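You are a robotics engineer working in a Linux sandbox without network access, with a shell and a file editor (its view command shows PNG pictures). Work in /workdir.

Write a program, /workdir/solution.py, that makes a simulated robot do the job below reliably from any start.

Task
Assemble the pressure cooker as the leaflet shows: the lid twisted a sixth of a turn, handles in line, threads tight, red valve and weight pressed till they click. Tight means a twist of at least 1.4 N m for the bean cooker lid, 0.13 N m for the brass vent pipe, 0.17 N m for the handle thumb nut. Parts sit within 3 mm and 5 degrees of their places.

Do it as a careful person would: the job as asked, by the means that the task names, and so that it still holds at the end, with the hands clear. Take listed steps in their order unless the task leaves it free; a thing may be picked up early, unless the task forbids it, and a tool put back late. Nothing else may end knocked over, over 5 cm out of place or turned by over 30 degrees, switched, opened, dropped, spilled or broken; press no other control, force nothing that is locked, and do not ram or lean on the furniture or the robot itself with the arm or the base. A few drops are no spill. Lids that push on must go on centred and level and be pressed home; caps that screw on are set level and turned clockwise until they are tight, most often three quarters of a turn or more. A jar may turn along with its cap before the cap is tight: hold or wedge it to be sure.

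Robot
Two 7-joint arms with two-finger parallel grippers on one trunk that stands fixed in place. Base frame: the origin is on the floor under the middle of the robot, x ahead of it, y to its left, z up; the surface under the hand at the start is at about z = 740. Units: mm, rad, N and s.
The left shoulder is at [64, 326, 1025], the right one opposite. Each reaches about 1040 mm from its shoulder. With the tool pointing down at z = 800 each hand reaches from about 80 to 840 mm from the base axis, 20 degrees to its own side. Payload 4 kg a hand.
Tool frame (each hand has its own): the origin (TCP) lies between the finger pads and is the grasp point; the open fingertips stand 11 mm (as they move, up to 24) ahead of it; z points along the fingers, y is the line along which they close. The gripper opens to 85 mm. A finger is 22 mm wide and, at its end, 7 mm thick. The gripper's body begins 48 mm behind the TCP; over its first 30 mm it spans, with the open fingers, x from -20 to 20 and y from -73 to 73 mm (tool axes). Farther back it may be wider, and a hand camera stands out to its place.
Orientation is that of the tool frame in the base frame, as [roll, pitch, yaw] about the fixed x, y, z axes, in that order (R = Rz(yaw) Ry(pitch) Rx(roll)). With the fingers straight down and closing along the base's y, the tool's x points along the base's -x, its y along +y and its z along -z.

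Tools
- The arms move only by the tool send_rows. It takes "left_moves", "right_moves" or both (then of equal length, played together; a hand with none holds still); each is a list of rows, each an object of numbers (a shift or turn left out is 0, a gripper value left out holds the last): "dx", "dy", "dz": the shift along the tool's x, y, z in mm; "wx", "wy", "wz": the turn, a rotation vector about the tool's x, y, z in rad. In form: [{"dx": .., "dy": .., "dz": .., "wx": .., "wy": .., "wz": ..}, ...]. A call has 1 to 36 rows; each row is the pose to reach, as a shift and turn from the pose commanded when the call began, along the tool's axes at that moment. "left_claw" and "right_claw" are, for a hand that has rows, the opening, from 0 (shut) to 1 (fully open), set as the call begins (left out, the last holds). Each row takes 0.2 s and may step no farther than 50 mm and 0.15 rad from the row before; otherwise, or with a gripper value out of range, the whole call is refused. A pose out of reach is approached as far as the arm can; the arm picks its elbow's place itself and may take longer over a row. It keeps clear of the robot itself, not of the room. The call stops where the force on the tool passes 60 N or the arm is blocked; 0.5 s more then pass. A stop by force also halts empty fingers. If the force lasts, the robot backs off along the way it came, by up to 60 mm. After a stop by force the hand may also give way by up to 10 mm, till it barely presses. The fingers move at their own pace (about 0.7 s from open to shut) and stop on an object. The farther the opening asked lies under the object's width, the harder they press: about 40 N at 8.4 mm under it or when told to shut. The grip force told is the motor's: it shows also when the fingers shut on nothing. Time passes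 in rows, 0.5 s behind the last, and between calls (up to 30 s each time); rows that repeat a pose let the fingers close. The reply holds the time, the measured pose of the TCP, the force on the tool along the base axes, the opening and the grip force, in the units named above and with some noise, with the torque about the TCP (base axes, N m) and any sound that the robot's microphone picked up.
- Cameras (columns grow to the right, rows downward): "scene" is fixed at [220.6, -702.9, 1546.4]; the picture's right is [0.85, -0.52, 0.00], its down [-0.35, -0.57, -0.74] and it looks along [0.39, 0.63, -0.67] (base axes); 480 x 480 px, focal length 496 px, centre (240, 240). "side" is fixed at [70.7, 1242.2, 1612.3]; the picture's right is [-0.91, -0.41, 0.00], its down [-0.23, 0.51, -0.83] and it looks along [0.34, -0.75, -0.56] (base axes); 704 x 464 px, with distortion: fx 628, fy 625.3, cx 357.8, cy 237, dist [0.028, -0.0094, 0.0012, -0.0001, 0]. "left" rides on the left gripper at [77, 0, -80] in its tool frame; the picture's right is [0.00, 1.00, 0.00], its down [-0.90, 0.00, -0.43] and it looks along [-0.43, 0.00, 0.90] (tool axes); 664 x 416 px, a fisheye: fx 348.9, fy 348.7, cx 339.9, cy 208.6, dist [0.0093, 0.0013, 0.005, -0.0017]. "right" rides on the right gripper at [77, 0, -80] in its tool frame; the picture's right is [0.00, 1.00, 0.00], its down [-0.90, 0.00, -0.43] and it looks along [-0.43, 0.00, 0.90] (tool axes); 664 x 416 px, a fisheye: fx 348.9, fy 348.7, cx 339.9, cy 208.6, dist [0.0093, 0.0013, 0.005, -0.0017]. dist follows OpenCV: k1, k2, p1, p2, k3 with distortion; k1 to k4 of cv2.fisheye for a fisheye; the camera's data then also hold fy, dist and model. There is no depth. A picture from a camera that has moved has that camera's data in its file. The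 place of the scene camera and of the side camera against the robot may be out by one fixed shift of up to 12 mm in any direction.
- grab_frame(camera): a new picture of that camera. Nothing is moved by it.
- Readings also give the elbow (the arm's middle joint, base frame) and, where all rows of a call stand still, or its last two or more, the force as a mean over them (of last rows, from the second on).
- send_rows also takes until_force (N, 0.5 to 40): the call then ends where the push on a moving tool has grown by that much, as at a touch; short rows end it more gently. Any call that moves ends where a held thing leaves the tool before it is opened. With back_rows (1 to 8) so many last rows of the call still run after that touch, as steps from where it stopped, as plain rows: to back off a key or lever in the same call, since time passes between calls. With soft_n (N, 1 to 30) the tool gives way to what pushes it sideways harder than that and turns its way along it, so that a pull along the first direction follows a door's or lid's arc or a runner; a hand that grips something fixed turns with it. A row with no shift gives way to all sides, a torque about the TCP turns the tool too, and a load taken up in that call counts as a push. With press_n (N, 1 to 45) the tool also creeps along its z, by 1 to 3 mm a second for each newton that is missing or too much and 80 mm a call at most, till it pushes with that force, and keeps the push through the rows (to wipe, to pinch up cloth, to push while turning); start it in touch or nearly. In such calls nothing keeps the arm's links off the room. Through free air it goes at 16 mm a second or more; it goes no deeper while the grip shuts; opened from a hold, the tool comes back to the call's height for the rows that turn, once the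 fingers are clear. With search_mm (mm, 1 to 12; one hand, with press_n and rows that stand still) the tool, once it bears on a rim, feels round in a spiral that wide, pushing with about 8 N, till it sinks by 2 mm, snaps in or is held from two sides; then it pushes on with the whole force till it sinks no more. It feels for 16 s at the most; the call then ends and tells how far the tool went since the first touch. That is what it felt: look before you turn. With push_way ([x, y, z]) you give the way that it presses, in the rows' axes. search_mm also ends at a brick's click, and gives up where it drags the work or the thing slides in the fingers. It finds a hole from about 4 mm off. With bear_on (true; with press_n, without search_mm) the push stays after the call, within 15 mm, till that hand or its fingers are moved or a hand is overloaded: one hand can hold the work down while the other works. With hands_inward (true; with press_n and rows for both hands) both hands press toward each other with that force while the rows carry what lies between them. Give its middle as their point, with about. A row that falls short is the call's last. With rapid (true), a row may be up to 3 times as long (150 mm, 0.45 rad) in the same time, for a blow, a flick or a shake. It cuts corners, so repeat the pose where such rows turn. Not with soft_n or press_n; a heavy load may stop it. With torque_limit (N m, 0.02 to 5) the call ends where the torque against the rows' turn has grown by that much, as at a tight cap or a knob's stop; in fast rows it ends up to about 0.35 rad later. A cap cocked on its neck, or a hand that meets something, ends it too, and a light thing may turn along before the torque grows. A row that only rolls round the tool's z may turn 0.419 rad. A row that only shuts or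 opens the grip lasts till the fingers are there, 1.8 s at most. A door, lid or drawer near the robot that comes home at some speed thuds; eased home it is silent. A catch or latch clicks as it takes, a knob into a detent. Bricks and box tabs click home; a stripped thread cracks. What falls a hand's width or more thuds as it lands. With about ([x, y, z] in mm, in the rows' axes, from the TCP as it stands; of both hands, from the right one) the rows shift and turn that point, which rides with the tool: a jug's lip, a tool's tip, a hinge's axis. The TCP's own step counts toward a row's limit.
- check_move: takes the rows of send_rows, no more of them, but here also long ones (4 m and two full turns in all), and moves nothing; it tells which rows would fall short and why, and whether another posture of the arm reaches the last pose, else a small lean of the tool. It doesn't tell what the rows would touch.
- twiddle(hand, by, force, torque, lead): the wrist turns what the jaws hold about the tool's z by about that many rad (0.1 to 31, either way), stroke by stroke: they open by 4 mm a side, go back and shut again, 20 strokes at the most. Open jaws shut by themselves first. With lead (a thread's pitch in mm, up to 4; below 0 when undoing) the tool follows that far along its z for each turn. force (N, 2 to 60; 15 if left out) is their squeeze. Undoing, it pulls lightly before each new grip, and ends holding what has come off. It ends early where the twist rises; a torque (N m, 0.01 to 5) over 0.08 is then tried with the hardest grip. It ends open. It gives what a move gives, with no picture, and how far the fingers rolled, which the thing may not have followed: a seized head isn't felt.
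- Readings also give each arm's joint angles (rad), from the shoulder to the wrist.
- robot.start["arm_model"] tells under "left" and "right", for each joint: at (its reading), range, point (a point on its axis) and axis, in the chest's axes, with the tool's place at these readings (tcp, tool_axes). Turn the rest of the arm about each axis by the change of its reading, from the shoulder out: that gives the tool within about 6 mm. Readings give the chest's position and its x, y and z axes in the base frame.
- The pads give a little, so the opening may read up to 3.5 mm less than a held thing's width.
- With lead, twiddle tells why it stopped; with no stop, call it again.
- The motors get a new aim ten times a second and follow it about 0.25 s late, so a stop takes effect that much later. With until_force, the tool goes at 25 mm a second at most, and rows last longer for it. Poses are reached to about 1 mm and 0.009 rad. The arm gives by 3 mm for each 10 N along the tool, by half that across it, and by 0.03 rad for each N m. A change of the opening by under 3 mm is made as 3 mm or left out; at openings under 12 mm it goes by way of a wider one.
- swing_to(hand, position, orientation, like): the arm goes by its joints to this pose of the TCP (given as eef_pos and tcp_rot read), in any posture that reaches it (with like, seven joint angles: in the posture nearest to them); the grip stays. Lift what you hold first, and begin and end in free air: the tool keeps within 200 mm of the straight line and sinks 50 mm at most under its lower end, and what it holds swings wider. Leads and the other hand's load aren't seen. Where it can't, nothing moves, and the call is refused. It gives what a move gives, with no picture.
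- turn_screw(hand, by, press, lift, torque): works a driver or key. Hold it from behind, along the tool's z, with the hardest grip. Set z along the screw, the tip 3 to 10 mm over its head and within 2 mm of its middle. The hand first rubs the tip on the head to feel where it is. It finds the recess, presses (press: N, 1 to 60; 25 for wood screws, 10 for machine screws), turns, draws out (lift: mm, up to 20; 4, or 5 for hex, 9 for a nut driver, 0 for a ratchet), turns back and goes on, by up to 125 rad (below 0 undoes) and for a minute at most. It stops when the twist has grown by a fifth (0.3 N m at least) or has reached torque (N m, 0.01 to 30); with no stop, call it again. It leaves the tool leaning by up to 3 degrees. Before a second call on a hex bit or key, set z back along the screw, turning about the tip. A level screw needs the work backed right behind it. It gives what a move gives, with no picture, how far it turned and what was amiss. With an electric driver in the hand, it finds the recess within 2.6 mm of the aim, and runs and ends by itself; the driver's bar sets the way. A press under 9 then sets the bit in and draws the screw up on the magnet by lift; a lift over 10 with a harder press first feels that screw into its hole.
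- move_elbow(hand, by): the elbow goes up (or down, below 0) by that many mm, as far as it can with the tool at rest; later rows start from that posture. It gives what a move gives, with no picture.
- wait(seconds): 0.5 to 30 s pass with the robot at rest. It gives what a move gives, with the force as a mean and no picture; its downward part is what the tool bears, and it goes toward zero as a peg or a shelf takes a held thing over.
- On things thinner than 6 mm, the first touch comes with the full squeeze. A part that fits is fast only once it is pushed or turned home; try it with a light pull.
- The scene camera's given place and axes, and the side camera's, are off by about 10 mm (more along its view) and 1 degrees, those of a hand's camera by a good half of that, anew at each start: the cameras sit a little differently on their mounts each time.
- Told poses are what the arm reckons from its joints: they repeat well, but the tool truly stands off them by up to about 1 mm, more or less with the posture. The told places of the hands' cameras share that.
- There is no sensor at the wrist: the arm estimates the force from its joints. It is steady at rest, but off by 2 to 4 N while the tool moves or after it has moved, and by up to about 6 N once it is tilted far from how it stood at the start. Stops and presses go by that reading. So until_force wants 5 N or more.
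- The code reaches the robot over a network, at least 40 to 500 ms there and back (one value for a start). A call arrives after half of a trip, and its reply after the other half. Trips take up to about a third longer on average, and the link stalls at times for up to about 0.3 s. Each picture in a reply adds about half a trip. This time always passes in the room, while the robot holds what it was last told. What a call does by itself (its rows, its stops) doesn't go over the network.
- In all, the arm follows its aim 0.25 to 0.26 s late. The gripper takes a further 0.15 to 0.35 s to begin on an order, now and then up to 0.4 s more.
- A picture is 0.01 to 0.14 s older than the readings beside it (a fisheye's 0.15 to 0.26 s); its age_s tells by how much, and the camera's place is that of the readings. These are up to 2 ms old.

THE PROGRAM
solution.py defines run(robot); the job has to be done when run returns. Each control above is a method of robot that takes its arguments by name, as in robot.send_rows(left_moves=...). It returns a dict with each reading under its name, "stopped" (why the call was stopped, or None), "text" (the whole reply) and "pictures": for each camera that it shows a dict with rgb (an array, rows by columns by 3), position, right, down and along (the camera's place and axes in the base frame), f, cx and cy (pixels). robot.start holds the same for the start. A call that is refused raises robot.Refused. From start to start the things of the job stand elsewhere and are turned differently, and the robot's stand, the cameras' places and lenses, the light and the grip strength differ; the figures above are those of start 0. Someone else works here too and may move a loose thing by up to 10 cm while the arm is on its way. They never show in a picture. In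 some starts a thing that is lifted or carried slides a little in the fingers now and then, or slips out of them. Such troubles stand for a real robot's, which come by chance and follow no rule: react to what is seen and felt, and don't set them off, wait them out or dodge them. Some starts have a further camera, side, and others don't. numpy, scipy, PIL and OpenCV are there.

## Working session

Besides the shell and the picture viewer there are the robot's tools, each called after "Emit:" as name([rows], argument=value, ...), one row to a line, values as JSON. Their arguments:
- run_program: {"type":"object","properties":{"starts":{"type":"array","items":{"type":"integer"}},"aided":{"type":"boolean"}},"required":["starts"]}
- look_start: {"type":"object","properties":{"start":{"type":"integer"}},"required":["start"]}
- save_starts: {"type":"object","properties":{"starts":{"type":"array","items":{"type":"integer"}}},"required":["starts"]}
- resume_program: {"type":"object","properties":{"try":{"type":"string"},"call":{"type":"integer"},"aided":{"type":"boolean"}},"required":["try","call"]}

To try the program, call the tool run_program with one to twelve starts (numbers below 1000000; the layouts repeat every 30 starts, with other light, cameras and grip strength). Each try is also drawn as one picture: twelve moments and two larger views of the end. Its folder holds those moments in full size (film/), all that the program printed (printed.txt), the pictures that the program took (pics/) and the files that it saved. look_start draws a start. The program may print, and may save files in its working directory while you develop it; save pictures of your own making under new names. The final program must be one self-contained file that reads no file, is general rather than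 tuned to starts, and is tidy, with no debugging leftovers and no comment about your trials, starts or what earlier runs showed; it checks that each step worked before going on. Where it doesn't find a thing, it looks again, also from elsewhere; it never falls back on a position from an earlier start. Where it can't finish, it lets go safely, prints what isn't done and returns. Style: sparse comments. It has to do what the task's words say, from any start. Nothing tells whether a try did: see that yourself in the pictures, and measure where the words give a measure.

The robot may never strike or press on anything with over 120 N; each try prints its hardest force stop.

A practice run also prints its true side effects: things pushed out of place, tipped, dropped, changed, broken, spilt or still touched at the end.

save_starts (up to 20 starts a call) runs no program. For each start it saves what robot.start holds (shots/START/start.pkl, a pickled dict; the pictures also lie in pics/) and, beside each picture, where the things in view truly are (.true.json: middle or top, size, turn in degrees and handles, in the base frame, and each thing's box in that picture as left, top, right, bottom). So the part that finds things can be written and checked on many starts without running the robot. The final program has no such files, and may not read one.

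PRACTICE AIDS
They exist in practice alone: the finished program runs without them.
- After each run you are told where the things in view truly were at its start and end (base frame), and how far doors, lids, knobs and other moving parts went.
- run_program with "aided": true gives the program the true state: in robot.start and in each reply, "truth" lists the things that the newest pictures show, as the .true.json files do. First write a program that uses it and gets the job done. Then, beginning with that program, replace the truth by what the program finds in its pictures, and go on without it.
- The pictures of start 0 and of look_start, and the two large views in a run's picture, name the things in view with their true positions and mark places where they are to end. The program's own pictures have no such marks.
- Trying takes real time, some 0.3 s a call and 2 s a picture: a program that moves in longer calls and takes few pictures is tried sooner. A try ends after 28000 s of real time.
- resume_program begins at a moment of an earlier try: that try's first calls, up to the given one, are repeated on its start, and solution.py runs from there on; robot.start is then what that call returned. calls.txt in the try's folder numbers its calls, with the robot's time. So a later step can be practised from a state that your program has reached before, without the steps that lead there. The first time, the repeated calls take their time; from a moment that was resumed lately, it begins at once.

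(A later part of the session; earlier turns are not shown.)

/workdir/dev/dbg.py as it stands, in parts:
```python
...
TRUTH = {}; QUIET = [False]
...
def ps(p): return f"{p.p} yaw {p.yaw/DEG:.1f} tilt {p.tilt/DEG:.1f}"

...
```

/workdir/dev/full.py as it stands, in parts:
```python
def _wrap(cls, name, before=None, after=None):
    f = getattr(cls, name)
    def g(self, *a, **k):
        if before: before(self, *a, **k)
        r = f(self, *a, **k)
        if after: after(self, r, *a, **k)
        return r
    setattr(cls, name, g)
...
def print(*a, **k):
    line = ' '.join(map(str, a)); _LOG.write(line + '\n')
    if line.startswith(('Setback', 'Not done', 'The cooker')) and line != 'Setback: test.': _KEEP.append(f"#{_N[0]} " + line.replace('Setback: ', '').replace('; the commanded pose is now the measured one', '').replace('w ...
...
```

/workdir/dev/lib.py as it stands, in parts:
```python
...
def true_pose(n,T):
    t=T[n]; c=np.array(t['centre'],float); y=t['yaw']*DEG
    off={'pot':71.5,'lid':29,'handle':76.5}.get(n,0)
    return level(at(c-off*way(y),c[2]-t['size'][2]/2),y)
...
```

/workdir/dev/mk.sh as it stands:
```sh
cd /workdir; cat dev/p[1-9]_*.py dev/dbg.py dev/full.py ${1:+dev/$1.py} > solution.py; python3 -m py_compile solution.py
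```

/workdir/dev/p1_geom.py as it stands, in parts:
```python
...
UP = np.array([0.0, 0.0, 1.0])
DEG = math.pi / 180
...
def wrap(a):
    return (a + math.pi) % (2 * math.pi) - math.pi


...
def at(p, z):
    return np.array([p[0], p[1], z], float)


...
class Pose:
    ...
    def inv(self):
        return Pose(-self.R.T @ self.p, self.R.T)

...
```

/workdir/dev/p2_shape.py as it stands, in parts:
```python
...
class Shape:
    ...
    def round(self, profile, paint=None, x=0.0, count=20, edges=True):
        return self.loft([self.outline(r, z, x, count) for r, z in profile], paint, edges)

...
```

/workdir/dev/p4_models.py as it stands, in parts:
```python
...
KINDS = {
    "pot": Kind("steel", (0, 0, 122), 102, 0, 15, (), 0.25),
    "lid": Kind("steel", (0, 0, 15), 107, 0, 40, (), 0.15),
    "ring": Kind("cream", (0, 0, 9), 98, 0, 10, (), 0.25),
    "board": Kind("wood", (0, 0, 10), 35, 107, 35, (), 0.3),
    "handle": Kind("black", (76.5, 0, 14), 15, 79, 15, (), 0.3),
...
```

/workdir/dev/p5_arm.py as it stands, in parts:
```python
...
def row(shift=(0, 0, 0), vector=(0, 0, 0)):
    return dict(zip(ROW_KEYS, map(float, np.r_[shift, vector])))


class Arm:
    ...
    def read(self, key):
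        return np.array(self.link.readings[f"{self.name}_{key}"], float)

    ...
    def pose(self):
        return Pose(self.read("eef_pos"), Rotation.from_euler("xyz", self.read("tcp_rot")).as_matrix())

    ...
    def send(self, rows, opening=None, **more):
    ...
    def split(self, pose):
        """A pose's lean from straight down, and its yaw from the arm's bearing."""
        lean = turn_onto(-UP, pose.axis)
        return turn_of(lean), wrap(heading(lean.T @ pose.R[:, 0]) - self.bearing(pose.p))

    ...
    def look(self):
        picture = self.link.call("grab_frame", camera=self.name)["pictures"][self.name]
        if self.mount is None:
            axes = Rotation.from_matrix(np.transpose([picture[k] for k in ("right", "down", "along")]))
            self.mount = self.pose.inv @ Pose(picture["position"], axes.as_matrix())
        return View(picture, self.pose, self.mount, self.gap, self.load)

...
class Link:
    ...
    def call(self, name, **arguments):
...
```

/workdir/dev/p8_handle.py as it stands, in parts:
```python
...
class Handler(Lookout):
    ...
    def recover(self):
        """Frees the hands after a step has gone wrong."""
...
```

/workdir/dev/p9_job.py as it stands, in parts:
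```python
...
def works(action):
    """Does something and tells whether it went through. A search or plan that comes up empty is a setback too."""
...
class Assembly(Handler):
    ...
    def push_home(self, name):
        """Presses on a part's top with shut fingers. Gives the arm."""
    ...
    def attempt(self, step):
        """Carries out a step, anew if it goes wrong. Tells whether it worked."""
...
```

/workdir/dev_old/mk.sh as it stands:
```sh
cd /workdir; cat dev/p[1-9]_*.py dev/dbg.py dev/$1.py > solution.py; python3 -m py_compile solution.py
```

View /workdir/runs/067_start954/film.png

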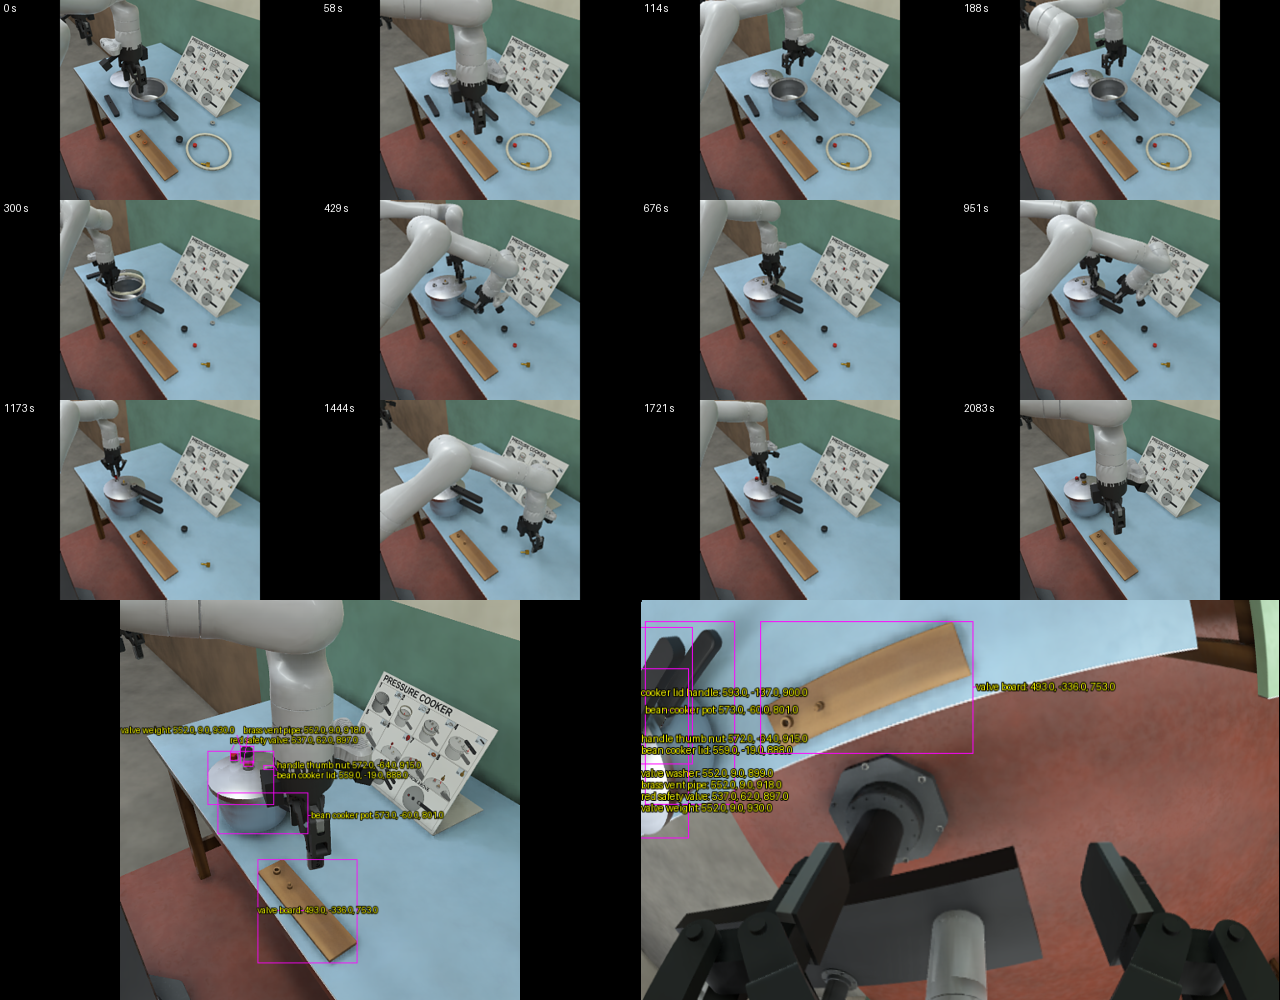

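```bash
cd /workdir && cat > dev/e_click.py <<'E'

def _run(robot):
    job = Assembly(robot); scene = job.scene
    job.link.call('grab_frame', camera='scene')
    for arm in job.arms: arm.look()
    for n in KINDS:
        if n in TRUTH: scene.poses[n] = true_pose(n)
    for n in ('valve', 'weight'):
        before = TRUTH[n]['centre']; job.link.clicked = False
        arm = job.push_home(n); arm.look()
        _KEEP.append(f"{n}: click on pressing again {job.link.clicked}, before {before}, after {TRUTH[n]['centre']}")
    job.recover()
E
sh dev/mk.sh e_click && echo ok
```

```text
ok
```

Emit:
resume_program(try="067_start1016", call=730, aided=true)

```text
start 1016: the program ran to its end; ended at 2116 s after 36 calls; force stops 0; side effects: none; picture: runs/068_start1016/film.png
truly, at the start (base frame, mm): bean cooker pot middle [612.0, -44.0, 801.0], turned -90.0 degrees; cooker sealing ring middle [633.0, -357.0, 745.0], turned -99.0 degrees; cooker lid handle middle [439.0, 172.0, 749.0], turned -102.0 degrees; valve washer middle [449.0, -219.0, 759.0], turned -89.0 degrees; bean cooker lid middle [660.0, 352.0, 773.0], turned 169.0 degrees; handle thumb nut middle [430.0, -33.0, 746.0], turned 156.0 degrees; red safety valve middle [690.0, -357.0, 750.0], turned -153.0 degrees; brass vent pipe middle [612.0, -273.0, 759.0], turned 102.0 degrees; valve weight middle [561.0, -414.0, 766.0], turned -122.0 degrees; valve board middle [450.0, -274.0, 753.0], turned -89.0 degrees
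truly, at the end (base frame, mm): bean cooker pot middle [587.0, -2.0, 801.0], turned -74.0 degrees; cooker sealing ring middle [567.0, 67.0, 862.0], turned -52.0 degrees; cooker lid handle middle [609.0, -78.0, 900.0], turned -74.0 degrees; valve washer middle [567.0, 67.0, 899.0], turned -98.0 degrees; bean cooker lid middle [575.0, 39.0, 888.0], turned -74.0 degrees; handle thumb nut middle [588.0, -5.0, 915.0], turned -94.0 degrees; red safety valve middle [552.0, 120.0, 897.0], turned 8.0 degrees; brass vent pipe middle [567.0, 67.0, 918.0], turned 51.0 degrees; valve weight middle [567.0, 67.0, 930.0], turned -88.0 degrees; valve board middle [450.0, -274.0, 753.0], turned -89.0 degrees
valve: click on pressing again False, before [551.0, 120.0, 898.0], after [552.0, 120.0, 897.0]
weight: click on pressing again False, before [567.0, 67.0, 930.0], after [567.0, 67.0, 930.0]
cpu 0 lid 0/-0/0 han 1/0 nut 0/1 val 0/0 was 0/1 pip 0/1 wei 0/0
```

```bash
cd /workdir && cp dev/final_067.py solution.py && cmp solution.py runs/067_start1016/solution.py && echo "final restored"; d=$(ls -d runs/068*); grep "press_n\|heard" $d/log.txt | sed "s/'push_way[^]]*]//" | cut -c1-150
```

```text
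final restored
  #9 2069.1 send l {'press_n': 12,} p[551.2,120.5,930.6] F[-2.4,0.9,12.7] M[-0.08,0.21,0.06] g0.0/26.9 
  #10 2071.1 send l {'press_n': 20,} p[551.1,120.6,930.5] F[-2.5,1.2,20.4] M[-0.07,0.24,0.05] g0.0/26.7 
  #11 2073.0 send l {'press_n': 30,} p[551.1,120.6,930.0] F[-5.1,2.7,30.1] M[-0.03,0.3,0.06] g0.0/27.4 
  #12 2075.0 send l {'press_n': 38,} p[551.0,120.6,929.9] F[-5.8,3.6,39.2] M[0.01,0.4,0.06] g0.0/27.1 
  #13 2077.0 send l {'press_n': 45,} p[551.1,120.5,929.9] F[-7.6,4.6,45.6] M[0.07,0.47,0.07] g0.0/27.0 
  #14 2079.0 send l {'press_n': 2,} p[551.2,120.0,930.5] F[1.9,0.2,2.8] M[-0.08,0.36,0.07] g0.0/19.7 
  #22 2091.6 send l {'press_n': 12,} p[567.5,66.6,969.5] F[1.6,-0.2,12.1] M[0.04,0.39,0.0] g0.0/27.2 
  #23 2093.6 send l {'press_n': 20,} p[567.4,66.7,969.4] F[-0.2,-0.2,20.6] M[0.08,0.51,0.01] g0.0/27.0 
  #24 2095.6 send l {'press_n': 30,} p[567.3,66.7,969.4] F[-1.7,1.4,31.3] M[0.14,0.58,0.0] g0.0/26.8 
  #25 2097.6 send l {'press_n': 38,} p[567.2,66.7,969.4] F[-1.6,2.4,39.2] M[0.16,0.68,-0.01] g0.0/27.0 
  #26 2099.6 send l {'press_n': 45,} p[567.1,66.7,969.3] F[-1.2,2.0,45.7] M[0.28,0.71,-0.01] g0.0/26.7 
  #27 2101.6 send l {'press_n': 2,} p[567.7,66.5,969.5] F[1.8,0.0,3.0] M[-0.05,0.32,0.02] g0.0/24.8 
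```

Emit:
run_program(starts=[1047,1078,1109,1140,1171,1202], aided=false)

```text
start 1047: the program ran to its end; ended at 2006 s after 745 calls; force stops 0; side effects: none; picture: runs/069_start1047/film.png
truly, at the start (base frame, mm): bean cooker pot middle [672.0, -84.0, 801.0], turned -86.0 degrees; cooker sealing ring middle [720.0, -430.0, 745.0], turned -79.0 degrees; cooker lid handle middle [508.0, 58.0, 749.0], turned -94.0 degrees; valve washer middle [491.0, -229.0, 759.0], turned -89.0 degrees; bean cooker lid middle [662.0, 293.0, 773.0], turned -180.0 degrees; handle thumb nut middle [528.0, -477.0, 746.0], turned -131.0 degrees; red safety valve middle [448.0, -8.0, 750.0], turned 76.0 degrees; brass vent pipe middle [706.0, -410.0, 749.0], turned -25.0 degrees; valve weight middle [766.0, -463.0, 756.0], turned 16.0 degrees; valve board middle [492.0, -284.0, 753.0], turned -89.0 degrees
truly, at the end (base frame, mm): bean cooker pot middle [592.0, -39.0, 801.0], turned -85.0 degrees; cooker sealing ring middle [585.0, 32.0, 862.0], turned -32.0 degrees; cooker lid handle middle [599.0, -118.0, 900.0], turned -85.0 degrees; valve washer middle [585.0, 31.0, 899.0], turned -124.0 degrees; bean cooker lid middle [588.0, 3.0, 888.0], turned -85.0 degrees; handle thumb nut middle [592.0, -43.0, 915.0], turned -26.0 degrees; red safety valve middle [581.0, 87.0, 897.0], turned -81.0 degrees; brass vent pipe middle [586.0, 32.0, 918.0], turned -4.0 degrees; valve weight middle [586.0, 32.0, 930.0], turned 66.0 degrees; valve board middle [492.0, -284.0, 753.0], turned -89.0 degrees
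Setback: the left arm was stopped: stopped in row 4 (left hand): the held thing left the tool; the commanded pose is now the measured one.
Setback: the right arm was stopped: stopped in row 10 (right hand): the held thing left the tool; the commanded pose is now the measured one.
The cooker is assembled.

start 1078: the program ran to its end; ended at 1563 s after 604 calls; force stops 0; side effects: none; picture: runs/069_start1078/film.png
truly, at the start (base frame, mm): bean cooker pot middle [641.0, 3.0, 801.0], turned -89.0 degrees; cooker sealing ring middle [662.0, -308.0, 745.0], turned -89.0 degrees; cooker lid handle middle [443.0, 227.0, 749.0], turned -62.0 degrees; valve washer middle [465.0, -145.0, 759.0], turned -90.0 degrees; bean cooker lid middle [634.0, 402.0, 773.0], turned 96.0 degrees; handle thumb nut middle [553.0, -381.0, 746.0], turned -29.0 degrees; red safety valve middle [410.0, -191.0, 750.0], turned 163.0 degrees; brass vent pipe middle [736.0, -304.0, 749.0], turned -54.0 degrees; valve weight middle [606.0, -263.0, 756.0], turned -5.0 degrees; valve board middle [465.0, -200.0, 753.0], turned -90.0 degrees
truly, at the end (base frame, mm): bean cooker pot middle [558.0, -7.0, 801.0], turned -87.0 degrees; cooker sealing ring middle [553.0, 64.0, 862.0], turned -40.0 degrees; cooker lid handle middle [562.0, -86.0, 900.0], turned -87.0 degrees; valve washer middle [555.0, 64.0, 899.0], turned -24.0 degrees; bean cooker lid middle [556.0, 35.0, 888.0], turned -87.0 degrees; handle thumb nut middle [558.0, -11.0, 915.0], turned 8.0 degrees; red safety valve middle [551.0, 119.0, 897.0], turned -145.0 degrees; brass vent pipe middle [554.0, 64.0, 918.0], turned -85.0 degrees; valve weight middle [554.0, 64.0, 930.0], turned 20.0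 degrees; valve board middle [465.0, -200.0, 753.0], turned -90.0 degrees
The cooker is assembled.

start 1109: the program ran to its end; ended at 1273 s after 559 calls; force stops 0; side effects: none; picture: runs/069_start1109/film.png
truly, at the start (base frame, mm): bean cooker pot middle [613.0, -24.0, 801.0], turned -88.0 degrees; cooker sealing ring middle [741.0, -351.0, 745.0], turned -84.0 degrees; cooker lid handle middle [443.0, 142.0, 749.0], turned 93.0 degrees; valve washer middle [465.0, -195.0, 759.0], turned -90.0 degrees; bean cooker lid middle [629.0, 320.0, 773.0], turned 179.0 degrees; handle thumb nut middle [605.0, -303.0, 746.0], turned -86.0 degrees; red safety valve middle [677.0, -470.0, 750.0], turned -135.0 degrees; brass vent pipe middle [400.0, -238.0, 749.0], turned -25.0 degrees; valve weight middle [528.0, -243.0, 756.0], turned -140.0 degrees; valve board middle [465.0, -250.0, 753.0], turned -90.0 degrees
truly, at the end (base frame, mm): bean cooker pot middle [479.0, 26.0, 801.0], turned -71.0 degrees; cooker sealing ring middle [455.0, 93.0, 862.0], turned -19.0 degrees; cooker lid handle middle [541.0, 435.0, 749.0], turned -150.0 degrees; valve washer middle [465.0, -195.0, 759.0], turned -90.0 degrees; bean cooker lid middle [463.0, 66.0, 888.0], turned -76.0 degrees; handle thumb nut middle [605.0, -303.0, 746.0], turned -86.0 degrees; red safety valve middle [677.0, -470.0, 750.0], turned -135.0 degrees; brass vent pipe middle [400.0, -238.0, 749.0], turned -25.0 degrees; valve weight middle [528.0, -243.0, 756.0], turned -140.0 degrees; valve board middle [465.0, -250.0, 753.0], turned -90.0 degrees
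Setback: the lid is not tight with the handles in line.
Setback: the lid is not tight with the handles in line.
Setback: the lid is not tight with the handles in line.
Setback: the lid is not tight with the handles in line.
Setback: the lid is not tight with the handles in line.
Setback: the lid is not tight with the handles in line.
Setback: the lid is not tight with the handles in line.
Setback: the lid is not tight with the handles in line.
Not done: the lid, the handle, the nut, the valve, the washer, the pipe, the weight, taking the hands away.

start 1140: the program ran to its end; ended at 2110 s after 807 calls; force stops 0; side effects: none; picture: runs/069_start1140/film.png
truly, at the start (base frame, mm): bean cooker pot middle [642.0, 86.0, 801.0], turned -82.0 degrees; cooker sealing ring middle [673.0, -304.0, 745.0], turned 55.0 degrees; cooker lid handle middle [444.0, 255.0, 749.0], turned 78.0 degrees; valve washer middle [437.0, -97.0, 759.0], turned -87.0 degrees; bean cooker lid middle [648.0, 481.0, 773.0], turned -107.0 degrees; handle thumb nut middle [467.0, -173.0, 756.0], turned -87.0 degrees; red safety valve middle [585.0, -384.0, 750.0], turned 62.0 degrees; brass vent pipe middle [700.0, -346.0, 749.0], turned 47.0 degrees; valve weight middle [642.0, -290.0, 759.0], turned 2.0 degrees; valve board middle [440.0, -152.0, 753.0], turned -87.0 degrees
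truly, at the end (base frame, mm): bean cooker pot middle [595.0, -28.0, 801.0], turned -82.0 degrees; cooker sealing ring middle [584.0, 43.0, 862.0], turned 106.0 degrees; cooker lid handle middle [609.0, -106.0, 900.0], turned -81.0 degrees; valve washer middle [585.0, 43.0, 899.0], turned -31.0 degrees; bean cooker lid middle [589.0, 14.0, 888.0], turned -81.0 degrees; handle thumb nut middle [596.0, -31.0, 915.0], turned -91.0 degrees; red safety valve middle [576.0, 97.0, 897.0], turned 107.0 degrees; brass vent pipe middle [584.0, 43.0, 918.0], turned -60.0 degrees; valve weight middle [584.0, 43.0, 930.0], turned 174.0 degrees
Setback: the jaws missed the handle.
Setback: no grip on the handle was found.
The cooker is assembled.

start 1171: the program ran to its end; ended at 1612 s after 616 calls; force stops 0; side effects: none; picture: runs/069_start1171/film.png
truly, at the start (base frame, mm): bean cooker pot middle [689.0, 6.0, 801.0], turned -97.0 degrees; cooker sealing ring middle [686.0, -366.0, 745.0], turned -81.0 degrees; cooker lid handle middle [505.0, 169.0, 749.0], turned 98.0 degrees; valve washer middle [490.0, -134.0, 759.0], turned -87.0 degrees; bean cooker lid middle [777.0, 425.0, 773.0], turned 40.0 degrees; handle thumb nut middle [471.0, -318.0, 756.0], turned 161.0 degrees; red safety valve middle [639.0, -381.0, 750.0], turned -104.0 degrees; brass vent pipe middle [700.0, -401.0, 749.0], turned 3.0 degrees; valve weight middle [627.0, -491.0, 756.0], turned 156.0 degrees; valve board middle [494.0, -189.0, 753.0], turned -87.0 degrees
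truly, at the end (base frame, mm): bean cooker pot middle [588.0, -15.0, 801.0], turned -80.0 degrees; cooker sealing ring middle [575.0, 55.0, 862.0], turned -42.0 degrees; cooker lid handle middle [602.0, -94.0, 900.0], turned -80.0 degrees; valve washer middle [575.0, 55.0, 899.0], turned -30.0 degrees; bean cooker lid middle [580.0, 26.0, 888.0], turned -80.0 degrees; handle thumb nut middle [588.0, -19.0, 915.0], turned 168.0 degrees; red safety valve middle [566.0, 109.0, 897.0], turned -65.0 degrees; brass vent pipe middle [575.0, 55.0, 918.0], turned -89.0 degrees; valve weight middle [575.0, 55.0, 930.0], turned -146.0 degrees; valve board middle [494.0, -189.0, 753.0], turned -87.0 degrees
The cooker is assembled.

start 1202: the program ran to its end; ended at 1269 s after 567 calls; force stops 0; side effects: none; picture: runs/069_start1202/film.png
truly, at the start (base frame, mm): bean cooker pot middle [708.0, -99.0, 801.0], turned -99.0 degrees; cooker sealing ring middle [780.0, -418.0, 745.0], turned -9.0 degrees; cooker lid handle middle [483.0, 74.0, 749.0], turned -79.0 degrees; valve washer middle [515.0, -245.0, 759.0], turned -90.0 degrees; bean cooker lid middle [691.0, 318.0, 773.0], turned -116.0 degrees; handle thumb nut middle [472.0, -417.0, 752.0], turned -22.0 degrees; red safety valve middle [448.0, -221.0, 750.0], turned -9.0 degrees; brass vent pipe middle [857.0, -436.0, 750.0], turned 179.0 degrees; valve weight middle [472.0, -138.0, 756.0], turned -40.0 degrees; valve board middle [515.0, -300.0, 753.0], turned -90.0 degrees
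truly, at the end (base frame, mm): bean cooker pot middle [547.0, -39.0, 801.0], turned -67.0 degrees; cooker sealing ring middle [518.0, 27.0, 862.0], turned 45.0 degrees; cooker lid handle middle [526.0, 254.0, 749.0], turned -60.0 degrees; valve washer middle [515.0, -245.0, 759.0], turned -90.0 degrees; bean cooker lid middle [528.0, -1.0, 888.0], turned -72.0 degrees; handle thumb nut middle [472.0, -417.0, 752.0], turned -22.0 degrees; red safety valve middle [448.0, -221.0, 750.0], turned -9.0 degrees; brass vent pipe middle [856.0, -434.0, 750.0], turned -179.0 degrees; valve weight middle [472.0, -138.0, 756.0], turned -40.0 degrees; valve board middle [515.0, -300.0, 753.0], turned -90.0 degrees
Setback: the lid is not tight with the handles in line.
Setback: the lid is not tight with the handles in line.
Setback: the lid is not tight with the handles in line.
Setback: the lid is not tight with the handles in line.
Setback: the lid is not tight with the handles in line.
Setback: the lid is not tight with the handles in line.
Setback: the lid is not tight with the handles in line.
Setback: the lid is not tight with the handles in line.
Not done: the lid, the handle, the nut, the valve, the washer, the pipe, the weight, taking the hands away.
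```

```bash
cd /workdir && cmp solution.py dev/final_067.py && echo "solution = final"; for d in runs/067_start* runs/069_start*; do echo "$d slips $(grep -c 'left the tool\|slipped out' $d/printed.txt) other $(grep Setback $d/printed.txt | grep -vc 'left the tool\|slipped out') : $(tail -1 $d/printed.txt)"; done; grep -n -i "truth\|open(\|pickle\|debug" solution.py
```

```text
solution = final
runs/067_start1016 slips 1 other 0 : The cooker is assembled.
runs/067_start675 slips 0 other 0 : The cooker is assembled.
runs/067_start706 slips 0 other 1 : The cooker is assembled.
runs/067_start737 slips 3 other 0 : The cooker is assembled.
runs/067_start768 slips 0 other 0 : The cooker is assembled.
runs/067_start799 slips 1 other 0 : The cooker is assembled.
runs/067_start830 slips 0 other 0 : The cooker is assembled.
runs/067_start861 slips 0 other 0 : The cooker is assembled.
runs/067_start892 slips 4 other 0 : The cooker is assembled.
runs/067_start923 slips 0 other 0 : The cooker is assembled.
runs/067_start954 slips 4 other 3 : The cooker is assembled.
runs/067_start985 slips 0 other 0 : The cooker is assembled.
runs/069_start1047 slips 2 other 0 : The cooker is assembled.
runs/069_start1078 slips 0 other 0 : The cooker is assembled.
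runs/069_start1109 slips 0 other 8 : Not done: the lid, the handle, the nut, the valve, the washer, the pipe, the weight, taking the hands away.
runs/069_start1140 slips 0 other 2 : The cooker is assembled.
runs/069_start1171 slips 0 other 0 : The cooker is assembled.
runs/069_start1202 slips 0 other 8 : Not done: the lid, the handle, the nut, the valve, the washer, the pipe, the weight, taking the hands away.
```

View /workdir/runs/069_start1202/film.png

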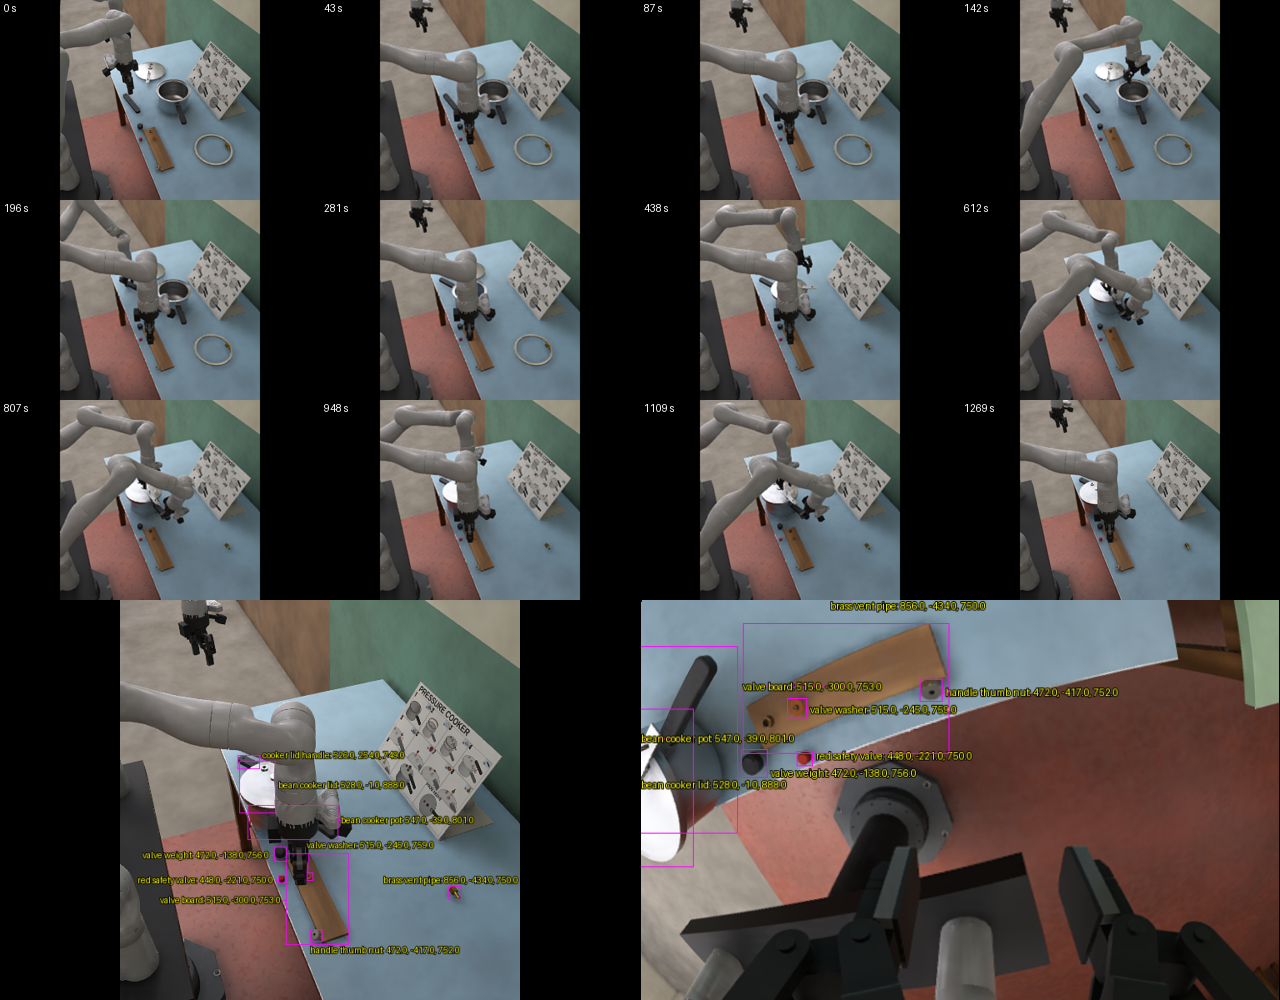

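```bash
cd /workdir && for s in 1109 1202; do echo == $s; awk '{t=$2; d=t-p; p=t; k=substr($4,1,2); if(k=="gr")printf "[%d:look] ",$1; else if(k=="sw") printf "[%d:swing] ",$1; else printf "%.1f ",d}' runs/069_start$s/calls.txt | sed 's/.*\[\(1[23][0-9]\):swing\]/[\1:swing]/' | cut -c1-1500; echo; done; python3 - <<'E'
import glob,re
rows=[]
for f in sorted(glob.glob('/workdir/runs/0[56]*/log.txt')):
    t=open(f).read()
    c=re.findall(r'closed (-?[\d.]+) pot',t)
    n=t.count('== twist_lid')
    if n: rows.append((f.split('/')[-2],n,c))
print(len(rows),'runs; with more than one twist:',[r for r in rows if r[1]>1])
import numpy as np
v=np.array([float(r[2][1]) for r in rows if len(r[2])>1]); print(np.percentile(v,[0,5,25,50,75,95,100]))
E
```

```text
== 1109
[1:swing] [2:swing] 1.7 1.2 [5:look] 2.2 1.3 [8:look] 2.1 1.2 [11:look] 2.3 1.2 [14:look] 3.2 [16:look] 3.0 [18:look] 3.0 [20:look] 3.6 [22:swing] 3.5 [24:look] 3.0 [26:look] 2.9 [28:look] 2.8 [30:look] 8.1 [32:swing] 4.6 [34:look] 4.4 [36:look] 4.4 [38:look] 6.9 [40:swing] 4.6 [42:look] 4.5 [44:look] 4.3 [46:look] 18.3 [48:swing] 4.9 1.8 [51:look] 4.4 [53:look] 4.4 [55:look] 7.6 [57:look] 4.4 [59:look] 4.4 [61:look] 4.4 [63:look] 1.8 2.6 1.6 1.2 2.3 [69:look] 6.6 2.8 1.9 2.7 1.4 1.1 2.3 4.8 [78:look] 4.4 [80:look] 4.5 [82:look] 6.5 3.0 [85:look] 1.8 2.6 1.4 1.2 4.8 1.4 1.6 1.2 2.3 3.4 [96:look] 4.4 [98:look] 4.4 [100:look] 6.4 1.9 [103:swing] 4.6 [105:look] 4.4 [107:look] 4.4 [109:look] 6.2 2.2 [112:look] 1.8 2.5 1.9 1.2 2.2 4.5 [119:look] 4.4 [121:look] 4.5 [123:look] 6.1 2.6 [126:look] 2.4 [128:look] 1.6 1.4 1.4 2.5 1.4 1.2 2.3 3.2 [137:look] 4.4 [139:look] 4.4 [141:look] 5.0 [143:swing] 4.8 1.8 [146:look] 4.4 [148:look] 4.4 [150:look] 4.8 [152:look] 4.4 [154:look] 4.4 [156:look] 7.0 [158:look] 1.9 2.7 1.4 1.2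 2.2 5.0 3.2 [166:look] 1.8 1.4 1.4 2.9 1.4 1.2 2.3 4.0 [175:look] 4.4 [177:look] 4.4 [179:look] 8.0 1.8 [182:swing] 4.7 [184:look] 1.7 3.0 2.1 1.3 4.5 [190:look] 1.8 3.0 2.1 1.2 2.0 2.0 2.0 2.0 2.0 2.0 2.1 2.0 2.0 2.0 2.0 2.0 2.1 2.0 2.0 2.0 2.0 2.1 1.4 1.2 1.4 1.2 2.4 2.4 4.3 [220:swing] 2.7 [222:look] 4.5 [224:look] 4.4 [226:look] 4.3 1.1 1.2 2.3 1.3 3.9 [233:swing] 4.8 1.8 [236:look] 4.4 [238:look] 4.4 [240:look] 7.4 [242:swing] 4.3 [244:look] 1.7 3.0 1.6 1.2 5.3 

== 1202
[1:swing] [2:swing] 1.6 1.1 [5:look] 2.0 1.2 [8:look] 2.2 1.1 [11:look] 1.7 1.2 [14:look] 3.0 [16:look] 3.0 [18:look] 2.9 [20:look] 3.5 [22:swing] 3.4 [24:look] 2.9 [26:look] 2.9 [28:look] 2.7 [30:look] 8.2 [32:swing] 4.6 [34:look] 4.3 [36:look] 4.3 [38:look] 6.9 [40:swing] 4.6 [42:look] 4.4 [44:look] 4.3 [46:look] 12.9 [48:look] 4.5 [50:look] 4.3 [52:look] 8.2 [54:look] 4.3 [56:look] 4.3 [58:look] 7.7 [60:swing] 4.8 1.8 [63:look] 4.3 [65:look] 4.3 [67:look] 6.5 1.8 [70:look] 1.8 2.6 2.2 1.2 2.2 [76:look] 4.6 1.7 2.7 1.5 1.2 2.1 3.9 [84:swing] 4.8 1.8 [87:look] 4.2 [89:look] 4.3 [91:look] 6.6 1.6 [94:look] 1.7 2.6 1.6 1.1 4.8 4.7 1.5 2.4 1.2 2.1 4.2 [106:swing] 5.4 2.0 [109:look] 4.3 [111:look] 4.4 [113:look] 5.6 [115:swing] 5.2 [117:look] 4.4 [119:look] 4.3 [121:look] 6.0 2.6 [124:look] 1.8 2.5 1.4 1.2 2.2 4.4 [131:look] 4.3 [133:look] 4.4 [135:look] 6.1 2.6 [138:look] 1.6 1.4 1.3 2.3 1.6 1.2 2.1 3.4 [147:look] 4.4 [149:look] 4.3 [151:look] 4.6 [153:swing] 4.8 1.9 [156:look] 4.3 [158:look] 4.3 [160:look] 4.9 [162:look] 4.3 [164:look] 4.3 [166:look] 7.9 [168:look] 1.8 2.6 1.3 1.2 2.2 4.8 1.5 [176:look] 1.7 1.3 1.4 2.8 1.4 1.1 2.2 4.0 [185:look] 4.3 [187:look] 4.3 [189:look] 7.9 1.9 [192:swing] 4.8 [194:look] 1.6 3.0 2.1 1.1 4.8 [200:look] 1.7 3.0 1.9 1.2 1.9 2.0 2.0 1.9 2.1 1.9 2.0 2.0 2.0 1.9 1.9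 2.0 2.0 2.0 1.9 2.0 2.0 1.9 1.6 1.2 1.3 1.1 2.4 2.4 4.2 [230:swing] 3.1 [232:look] 4.4 [234:look] 4.3 [236:look] 4.1 0.9 1.1 3.0 1.2 4.2 [243:swing] 4.9 1.9 [246:look] 4.3 [248:look

107 runs; with more than one twist: []
[-0.7 -0.5 -0.1  0.1  0.3  0.5  1.5]
```

```bash
cd /workdir && cat > dev/e_lid.py <<'E'

def _run(robot):
    job = Assembly(robot); left, right = job.arms
    job.link.call('grab_frame', camera='scene'); left.look()
    lid, pot = true_pose('lid'), true_pose('pot'); QUIET[0] = True
    to_go, about = wrap(lid.yaw - pot.yaw), left.pose.inv(at(lid.p, left.pose.p[2]))
    print('start', ps(lid), ps(pot), left.read('grasp_force'), right.read('grasp_force'), left.force, left.read('moment'), right.force, right.read('moment'))
    while to_go > -0.3:
        step, more = 0.14 if to_go > 0.45 else 0.05, {"press_n": 8} if to_go > 0.65 else {}
        reply = left.send([row(vector=UP * step / 2)] + [row(vector=UP * step)] * 5, about=about.tolist(), **more)
        m, f = left.read("moment")[2], np.cross(left.pose.p - lid.p, left.read("mean force"))[2] / 1000
        mr, fr = right.read("moment")[2], np.cross(right.pose.p - lid.p, right.force)[2] / 1000
        to_go -= step
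        print(f"go {to_go/DEG:.0f} hand {left.pose.yaw/DEG:.1f} lid {TRUTH['lid']['yaw']} pot {TRUTH['pot']['yaw']} rel {TRUTH['lid']['yaw']-TRUTH['pot']['yaw']} twist {m+f:.2f} = {m:.2f}+{f:.2f} right {mr+fr:.2f} F{left.read('mean force')} gap {left.gap} {left.read('grasp_force')} rgap {right.gap}", re.findall('heard:.*', reply['text']))
E
sh dev/mk.sh e_lid && echo ok; sed -n '200,206p' runs/069_start1202/calls.txt
```

```text
ok
200 476.5 s grab_frame
201 478.2 s send_rows
202 481.2 s send_rows
203 483.1 s send_rows
204 484.3 s send_rows
205 486.2 s send_rows
206 488.2 s send_rows
```

Emit:
resume_program(try="069_start1202", call=204, aided=true)

```text
start 1202: the program ran to its end; ended at 520 s after 20 calls; force stops 0; side effects: pc pot is still touched; pc lid is still touched; picture: runs/070_start1202/film.png
truly, at the start (base frame, mm): bean cooker pot middle [708.0, -99.0, 801.0], turned -99.0 degrees; cooker sealing ring middle [780.0, -418.0, 745.0], turned -9.0 degrees; cooker lid handle middle [483.0, 74.0, 749.0], turned -79.0 degrees; valve washer middle [515.0, -245.0, 759.0], turned -90.0 degrees; bean cooker lid middle [691.0, 318.0, 773.0], turned -116.0 degrees; handle thumb nut middle [472.0, -417.0, 752.0], turned -22.0 degrees; red safety valve middle [448.0, -221.0, 750.0], turned -9.0 degrees; brass vent pipe middle [857.0, -436.0, 750.0], turned 179.0 degrees; valve weight middle [472.0, -138.0, 756.0], turned -40.0 degrees; valve board middle [515.0, -300.0, 753.0], turned -90.0 degrees
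truly, at the end (base frame, mm): bean cooker pot middle [592.0, -43.0, 802.0], turned -83.0 degrees; cooker sealing ring middle [582.0, 28.0, 862.0], turned 29.0 degrees; cooker lid handle middle [526.0, 254.0, 749.0], turned -60.0 degrees; valve washer middle [515.0, -245.0, 759.0], turned -90.0 degrees; bean cooker lid middle [584.0, -1.0, 888.0], turned -88.0 degrees; handle thumb nut middle [472.0, -417.0, 752.0], turned -22.0 degrees; red safety valve middle [448.0, -221.0, 750.0], turned -9.0 degrees; brass vent pipe middle [856.0, -434.0, 750.0], turned -179.0 degrees; valve weight middle [472.0, -138.0, 756.0], turned -40.0 degrees; valve board middle [515.0, -300.0, 753.0], turned -90.0 degrees; pressure cooker leaflet middle [1007.0, -38.0, 873.0], turned -89.0 degrees

cpu 0 lid 0/-2/-5 han 380/-151 nut 387/-162 val 332/-146 was 281/-139 pip 537/-167 wei 200/-174
```

Emit:
resume_program(try="069_start1109", call=194, aided=true)

```text
start 1109: the program ran to its end; ended at 504 s after 20 calls; force stops 0; side effects: pc pot is still touched; pc lid is still touched; picture: runs/071_start1109/film.png
truly, at the start (base frame, mm): bean cooker pot middle [613.0, -24.0, 801.0], turned -88.0 degrees; cooker sealing ring middle [741.0, -351.0, 745.0], turned -84.0 degrees; cooker lid handle middle [443.0, 142.0, 749.0], turned 93.0 degrees; valve washer middle [465.0, -195.0, 759.0], turned -90.0 degrees; bean cooker lid middle [629.0, 320.0, 773.0], turned 179.0 degrees; handle thumb nut middle [605.0, -303.0, 746.0], turned -86.0 degrees; red safety valve middle [677.0, -470.0, 750.0], turned -135.0 degrees; brass vent pipe middle [400.0, -238.0, 749.0], turned -25.0 degrees; valve weight middle [528.0, -243.0, 756.0], turned -140.0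 degrees; valve board middle [465.0, -250.0, 753.0], turned -90.0 degrees
truly, at the end (base frame, mm): bean cooker pot middle [530.0, 20.0, 802.0], turned -86.0 degrees; cooker sealing ring middle [525.0, 91.0, 862.0], turned -34.0 degrees; cooker lid handle middle [541.0, 435.0, 749.0], turned -150.0 degrees; valve washer middle [465.0, -195.0, 759.0], turned -90.0 degrees; bean cooker lid middle [525.0, 62.0, 888.0], turned -91.0 degrees; handle thumb nut middle [605.0, -303.0, 746.0], turned -86.0 degrees; red safety valve middle [677.0, -470.0, 750.0], turned -135.0 degrees; brass vent pipe middle [400.0, -238.0, 749.0], turned -25.0 degrees; valve weight middle [528.0, -243.0, 756.0], turned -140.0 degrees; valve board middle [465.0, -250.0, 753.0], turned -90.0 degrees; pressure cooker leaflet middle [893.0, 35.0, 873.0], turned -87.0 degrees

cpu 0 lid 1/-2/-5 han 465/-151 nut 329/-168 val 634/-146 was 292/-139 pip 352/-168 wei 334/-174
```

```bash
cd /workdir && cp dev/final_067.py solution.py; for d in runs/07[01]_*; do echo $d; cat $d/log.txt | cut -c1-170; done
```

```text
runs/070_start1202
  #2 look left
start [587.2  25.2 857. ] yaw -27.0 tilt 0.0 [587.   24.8 739.5] yaw -82.0 tilt 0.0 38.9 38.9 [-0.9 -0.3 -0.1] [-0.1 -0.2  0.2] [ 0.7 -1.9  2.1] [-0.1  0.2  0.1]
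go 47 hand -35.4 lid -35.0 pot -83.0 rel 48.0 twist 0.20 = 0.14+0.06 right 0.01 F[-0.4  1.3  7.9] gap 22.0 39.0 rgap 30.0 []
go 39 hand -43.1 lid -43.0 pot -83.0 rel 40.0 twist 0.14 = 0.13+0.01 right 0.27 F[-1.7  1.7  7.9] gap 22.0 38.6 rgap 30.0 []
go 31 hand -51.2 lid -51.0 pot -83.0 rel 32.0 twist 0.17 = 0.20+-0.03 right 0.28 F[-2.6  2.6  7.9] gap 22.0 38.4 rgap 30.0 []
go 23 hand -59.1 lid -59.0 pot -83.0 rel 24.0 twist 0.18 = 0.26+-0.08 right 0.10 F[-2.6  2.   8.7] gap 22.0 39.0 rgap 30.0 []
go 20 hand -62.1 lid -62.0 pot -83.0 rel 21.0 twist 0.32 = 0.27+0.05 right -0.07 F[0.5 0.6 7.2] gap 22.0 38.6 rgap 30.0 []
go 17 hand -64.6 lid -64.0 pot -83.0 rel 19.0 twist 0.47 = 0.45+0.02 right -0.05 F[-0.9  2.4  6.1] gap 22.0 39.1 rgap 30.0 []
go 14 hand -67.2 lid -67.0 pot -83.0 rel 16.0 twist 0.41 = 0.43+-0.02 right -0.69 F[-0.5  0.5  5.2] gap 22.0 38.8 rgap 30.0 []
go 11 hand -70.0 lid -70.0 pot -83.0 rel 13.0 twist 0.54 = 0.54+-0.00 right -0.13 F[ 0.2 -0.5  6. ] gap 22.0 38.5 rgap 30.0 []
go 9 hand -72.5 lid -72.0 pot -83.0 rel 11.0 twist 0.67 = 0.54+0.13 right -0.68 F[1.8 0.3 6.3] gap 22.0 38.7 rgap 30.0 []
go 6 hand -75.0 lid -75.0 pot -83.0 rel 8.0 twist 0.88 = 0.75+0.13 right -0.55 F[1.7 0.6 7.1] gap 22.0 38.6 rgap 30.0 []
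go 3 hand -77.7 lid -77.0 pot -83.0 rel 6.0 twist 0.97 = 0.84+0.13 right -0.76 F[ 1.9 -0.6  6.6] gap 22.0 38.7 rgap 30.0 []
go -0 hand -80.7 lid -80.0 pot -83.0 rel 3.0 twist 1.13 = 0.92+0.21 right -0.85 F[ 3.1 -1.   6. ] gap 22.4 39.1 rgap 30.0 []
go -3 hand -83.4 lid -82.0 pot -83.0 rel 1.0 twist 1.27 = 0.92+0.35 right -0.69 F[ 5.  -0.9  5.6] gap 22.4 38.8 rgap 30.0 []
go -6 hand -86.6 lid -85.0 pot -83.0 rel -2.0 twist 1.19 = 0.80+0.39 right -1.32 F[ 5.6 -1.7  4.4] gap 22.4 38.6 rgap 30.0 []
go -9 hand -88.9 lid -88.0 pot -83.0 rel -5.0 twist 1.32 = 1.02+0.30 right -0.86 F[ 4.2 -1.3  4. ] gap 22.4 38.5 rgap 30.0 []
go -11 hand -91.4 lid -88.0 pot -83.0 rel -5.0 twist 1.78 = 1.15+0.63 right -1.25 F[ 8.9 -2.5  3.2] gap 23.2 39.5 rgap 30.0 []
go -14 hand -94.0 lid -88.0 pot -83.0 rel -5.0 twist 1.90 = 1.14+0.76 right -1.10 F[11.  -2.9  3.2] gap 24.4 38.7 rgap 30.0 []
go -17 hand -96.4 lid -88.0 pot -83.0 rel -5.0 twist 2.27 = 1.29+0.98 right -1.59 F[14.2 -3.7  2.4] gap 25.6 39.0 rgap 30.0 []
runs/071_start1109
  #2 look left
start [531.1  88.9 857. ] yaw -31.0 tilt 0.0 [531.   88.3 739.5] yaw -86.0 tilt 0.0 31.5 32.2 [-0.2 -0.6  1.7] [0. 0. 0.] [ 1.7  0.7 -0.2] [-0.3  0.6  0. ]
go 47 hand -38.8 lid -39.0 pot -86.0 rel 47.0 twist 0.09 = 0.06+0.03 right 0.19 F[-1.2  1.4  7.7] gap 22.0 31.1 rgap 30.0 []
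go 39 hand -46.5 lid -46.0 pot -86.0 rel 40.0 twist 0.05 = 0.08+-0.03 right -0.36 F[-2.2  1.6  7.7] gap 22.0 31.2 rgap 30.0 []
go 31 hand -54.5 lid -54.0 pot -86.0 rel 32.0 twist 0.14 = 0.17+-0.03 right 0.22 F[-2.2  2.5  8.8] gap 22.0 32.0 rgap 30.0 []
go 23 hand -62.6 lid -62.0 pot -86.0 rel 24.0 twist 0.11 = 0.17+-0.06 right 0.25 F[-1.5  1.1  5.8] gap 22.0 31.8 rgap 30.0 []
go 20 hand -65.4 lid -65.0 pot -86.0 rel 21.0 twist 0.32 = 0.31+0.01 right -0.25 F[-0.3  1.   5.6] gap 22.0 32.1 rgap 30.0 []
go 17 hand -67.7 lid -68.0 pot -87.0 rel 19.0 twist 0.52 = 0.44+0.08 right 0.05 F[1.1 0.2 5.1] gap 22.0 31.4 rgap 30.0 []
go 14 hand -70.3 lid -70.0 pot -87.0 rel 17.0 twist 0.60 = 0.48+0.12 right -0.32 F[1.6 0.5 5.4] gap 22.0 32.6 rgap 30.0 []
go 11 hand -73.1 lid -73.0 pot -87.0 rel 14.0 twist 0.50 = 0.41+0.09 right -0.20 F[1.2 0.2 6.6] gap 22.0 31.9 rgap 30.0 []
go 9 hand -75.7 lid -75.0 pot -87.0 rel 12.0 twist 0.73 = 0.66+0.07 right -0.35 F[ 1.2 -0.7  5.3] gap 22.0 32.6 rgap 30.0 []
go 6 hand -78.7 lid -78.0 pot -87.0 rel 9.0 twist 0.82 = 0.62+0.20 right -0.46 F[ 3.1 -1.1  5.5] gap 22.0 32.1 rgap 30.0 []
go 3 hand -81.3 lid -81.0 pot -87.0 rel 6.0 twist 0.90 = 0.65+0.25 right -0.53 F[3.4 0.5 4.8] gap 22.4 32.0 rgap 30.0 []
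go -0 hand -84.0 lid -83.0 pot -87.0 rel 4.0 twist 1.12 = 0.76+0.36 right -0.92 F[4.9 1.1 5.8] gap 22.4 31.6 rgap 30.0 []
go -3 hand -86.8 lid -85.0 pot -87.0 rel 2.0 twist 1.32 = 0.91+0.41 right -1.40 F[5.8 0.1 3. ] gap 22.4 31.9 rgap 30.0 []
go -6 hand -90.0 lid -89.0 pot -87.0 rel -2.0 twist 1.21 = 0.77+0.44 right -1.41 F[ 6.2 -0.4  4.2] gap 22.4 31.7 rgap 30.0 []
go -9 hand -92.5 lid -91.0 pot -87.0 rel -4.0 twist 1.39 = 0.98+0.41 right -1.00 F[ 5.7 -0.1  3.2] gap 22.8 31.7 rgap 30.0 []
go -11 hand -95.4 lid -91.0 pot -87.0 rel -4.0 twist 1.35 = 0.73+0.62 right -1.03 F[ 8.7 -2.7  2.5] gap 23.6 31.9 rgap 30.0 []
go -14 hand -97.6 lid -91.0 pot -86.0 rel -5.0 twist 1.84 = 1.07+0.77 right -1.56 F[11.  -2.1  2.4] gap 24.4 31.7 rgap 30.0 []
go -17 hand -100.1 lid -91.0 pot -86.0 rel -5.0 twist 2.12 = 1.10+1.02 right -1.78 F[14.5 -2.3  2.5] gap 25.6 31.9 rgap 30.0 []
```

```bash
cd /workdir && cat > dev/e_lid2.py <<'E'

def _rel(tag):
    def f(self, *a, **k):
        p = self.scene.poses
        print(f"REL after {tag}: true lid {TRUTH['lid']['yaw']} pot {TRUTH['pot']['yaw']} rel {wrap((TRUTH['lid']['yaw'] - TRUTH['pot']['yaw']) * DEG) / DEG:.0f} z {TRUTH['lid']['centre'][2]}; seen", {n: round(p[n].yaw / DEG, 1) for n in ('lid', 'pot') if n in p})
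    return f
for _n in ('check_load', 'feel', 'release', 'view_closed_pot', 'clamp', 'twist_lid'):
    _wrap(Assembly, _n, after=_rel(_n))
def _run(robot):
    job = Assembly(robot)
    for step in job.survey, job.place_pot, job.seal: job.attempt(step)
    works(job.close); job.recover()
E
sh dev/mk.sh e_lid2 && echo ok
```

```text
ok
```

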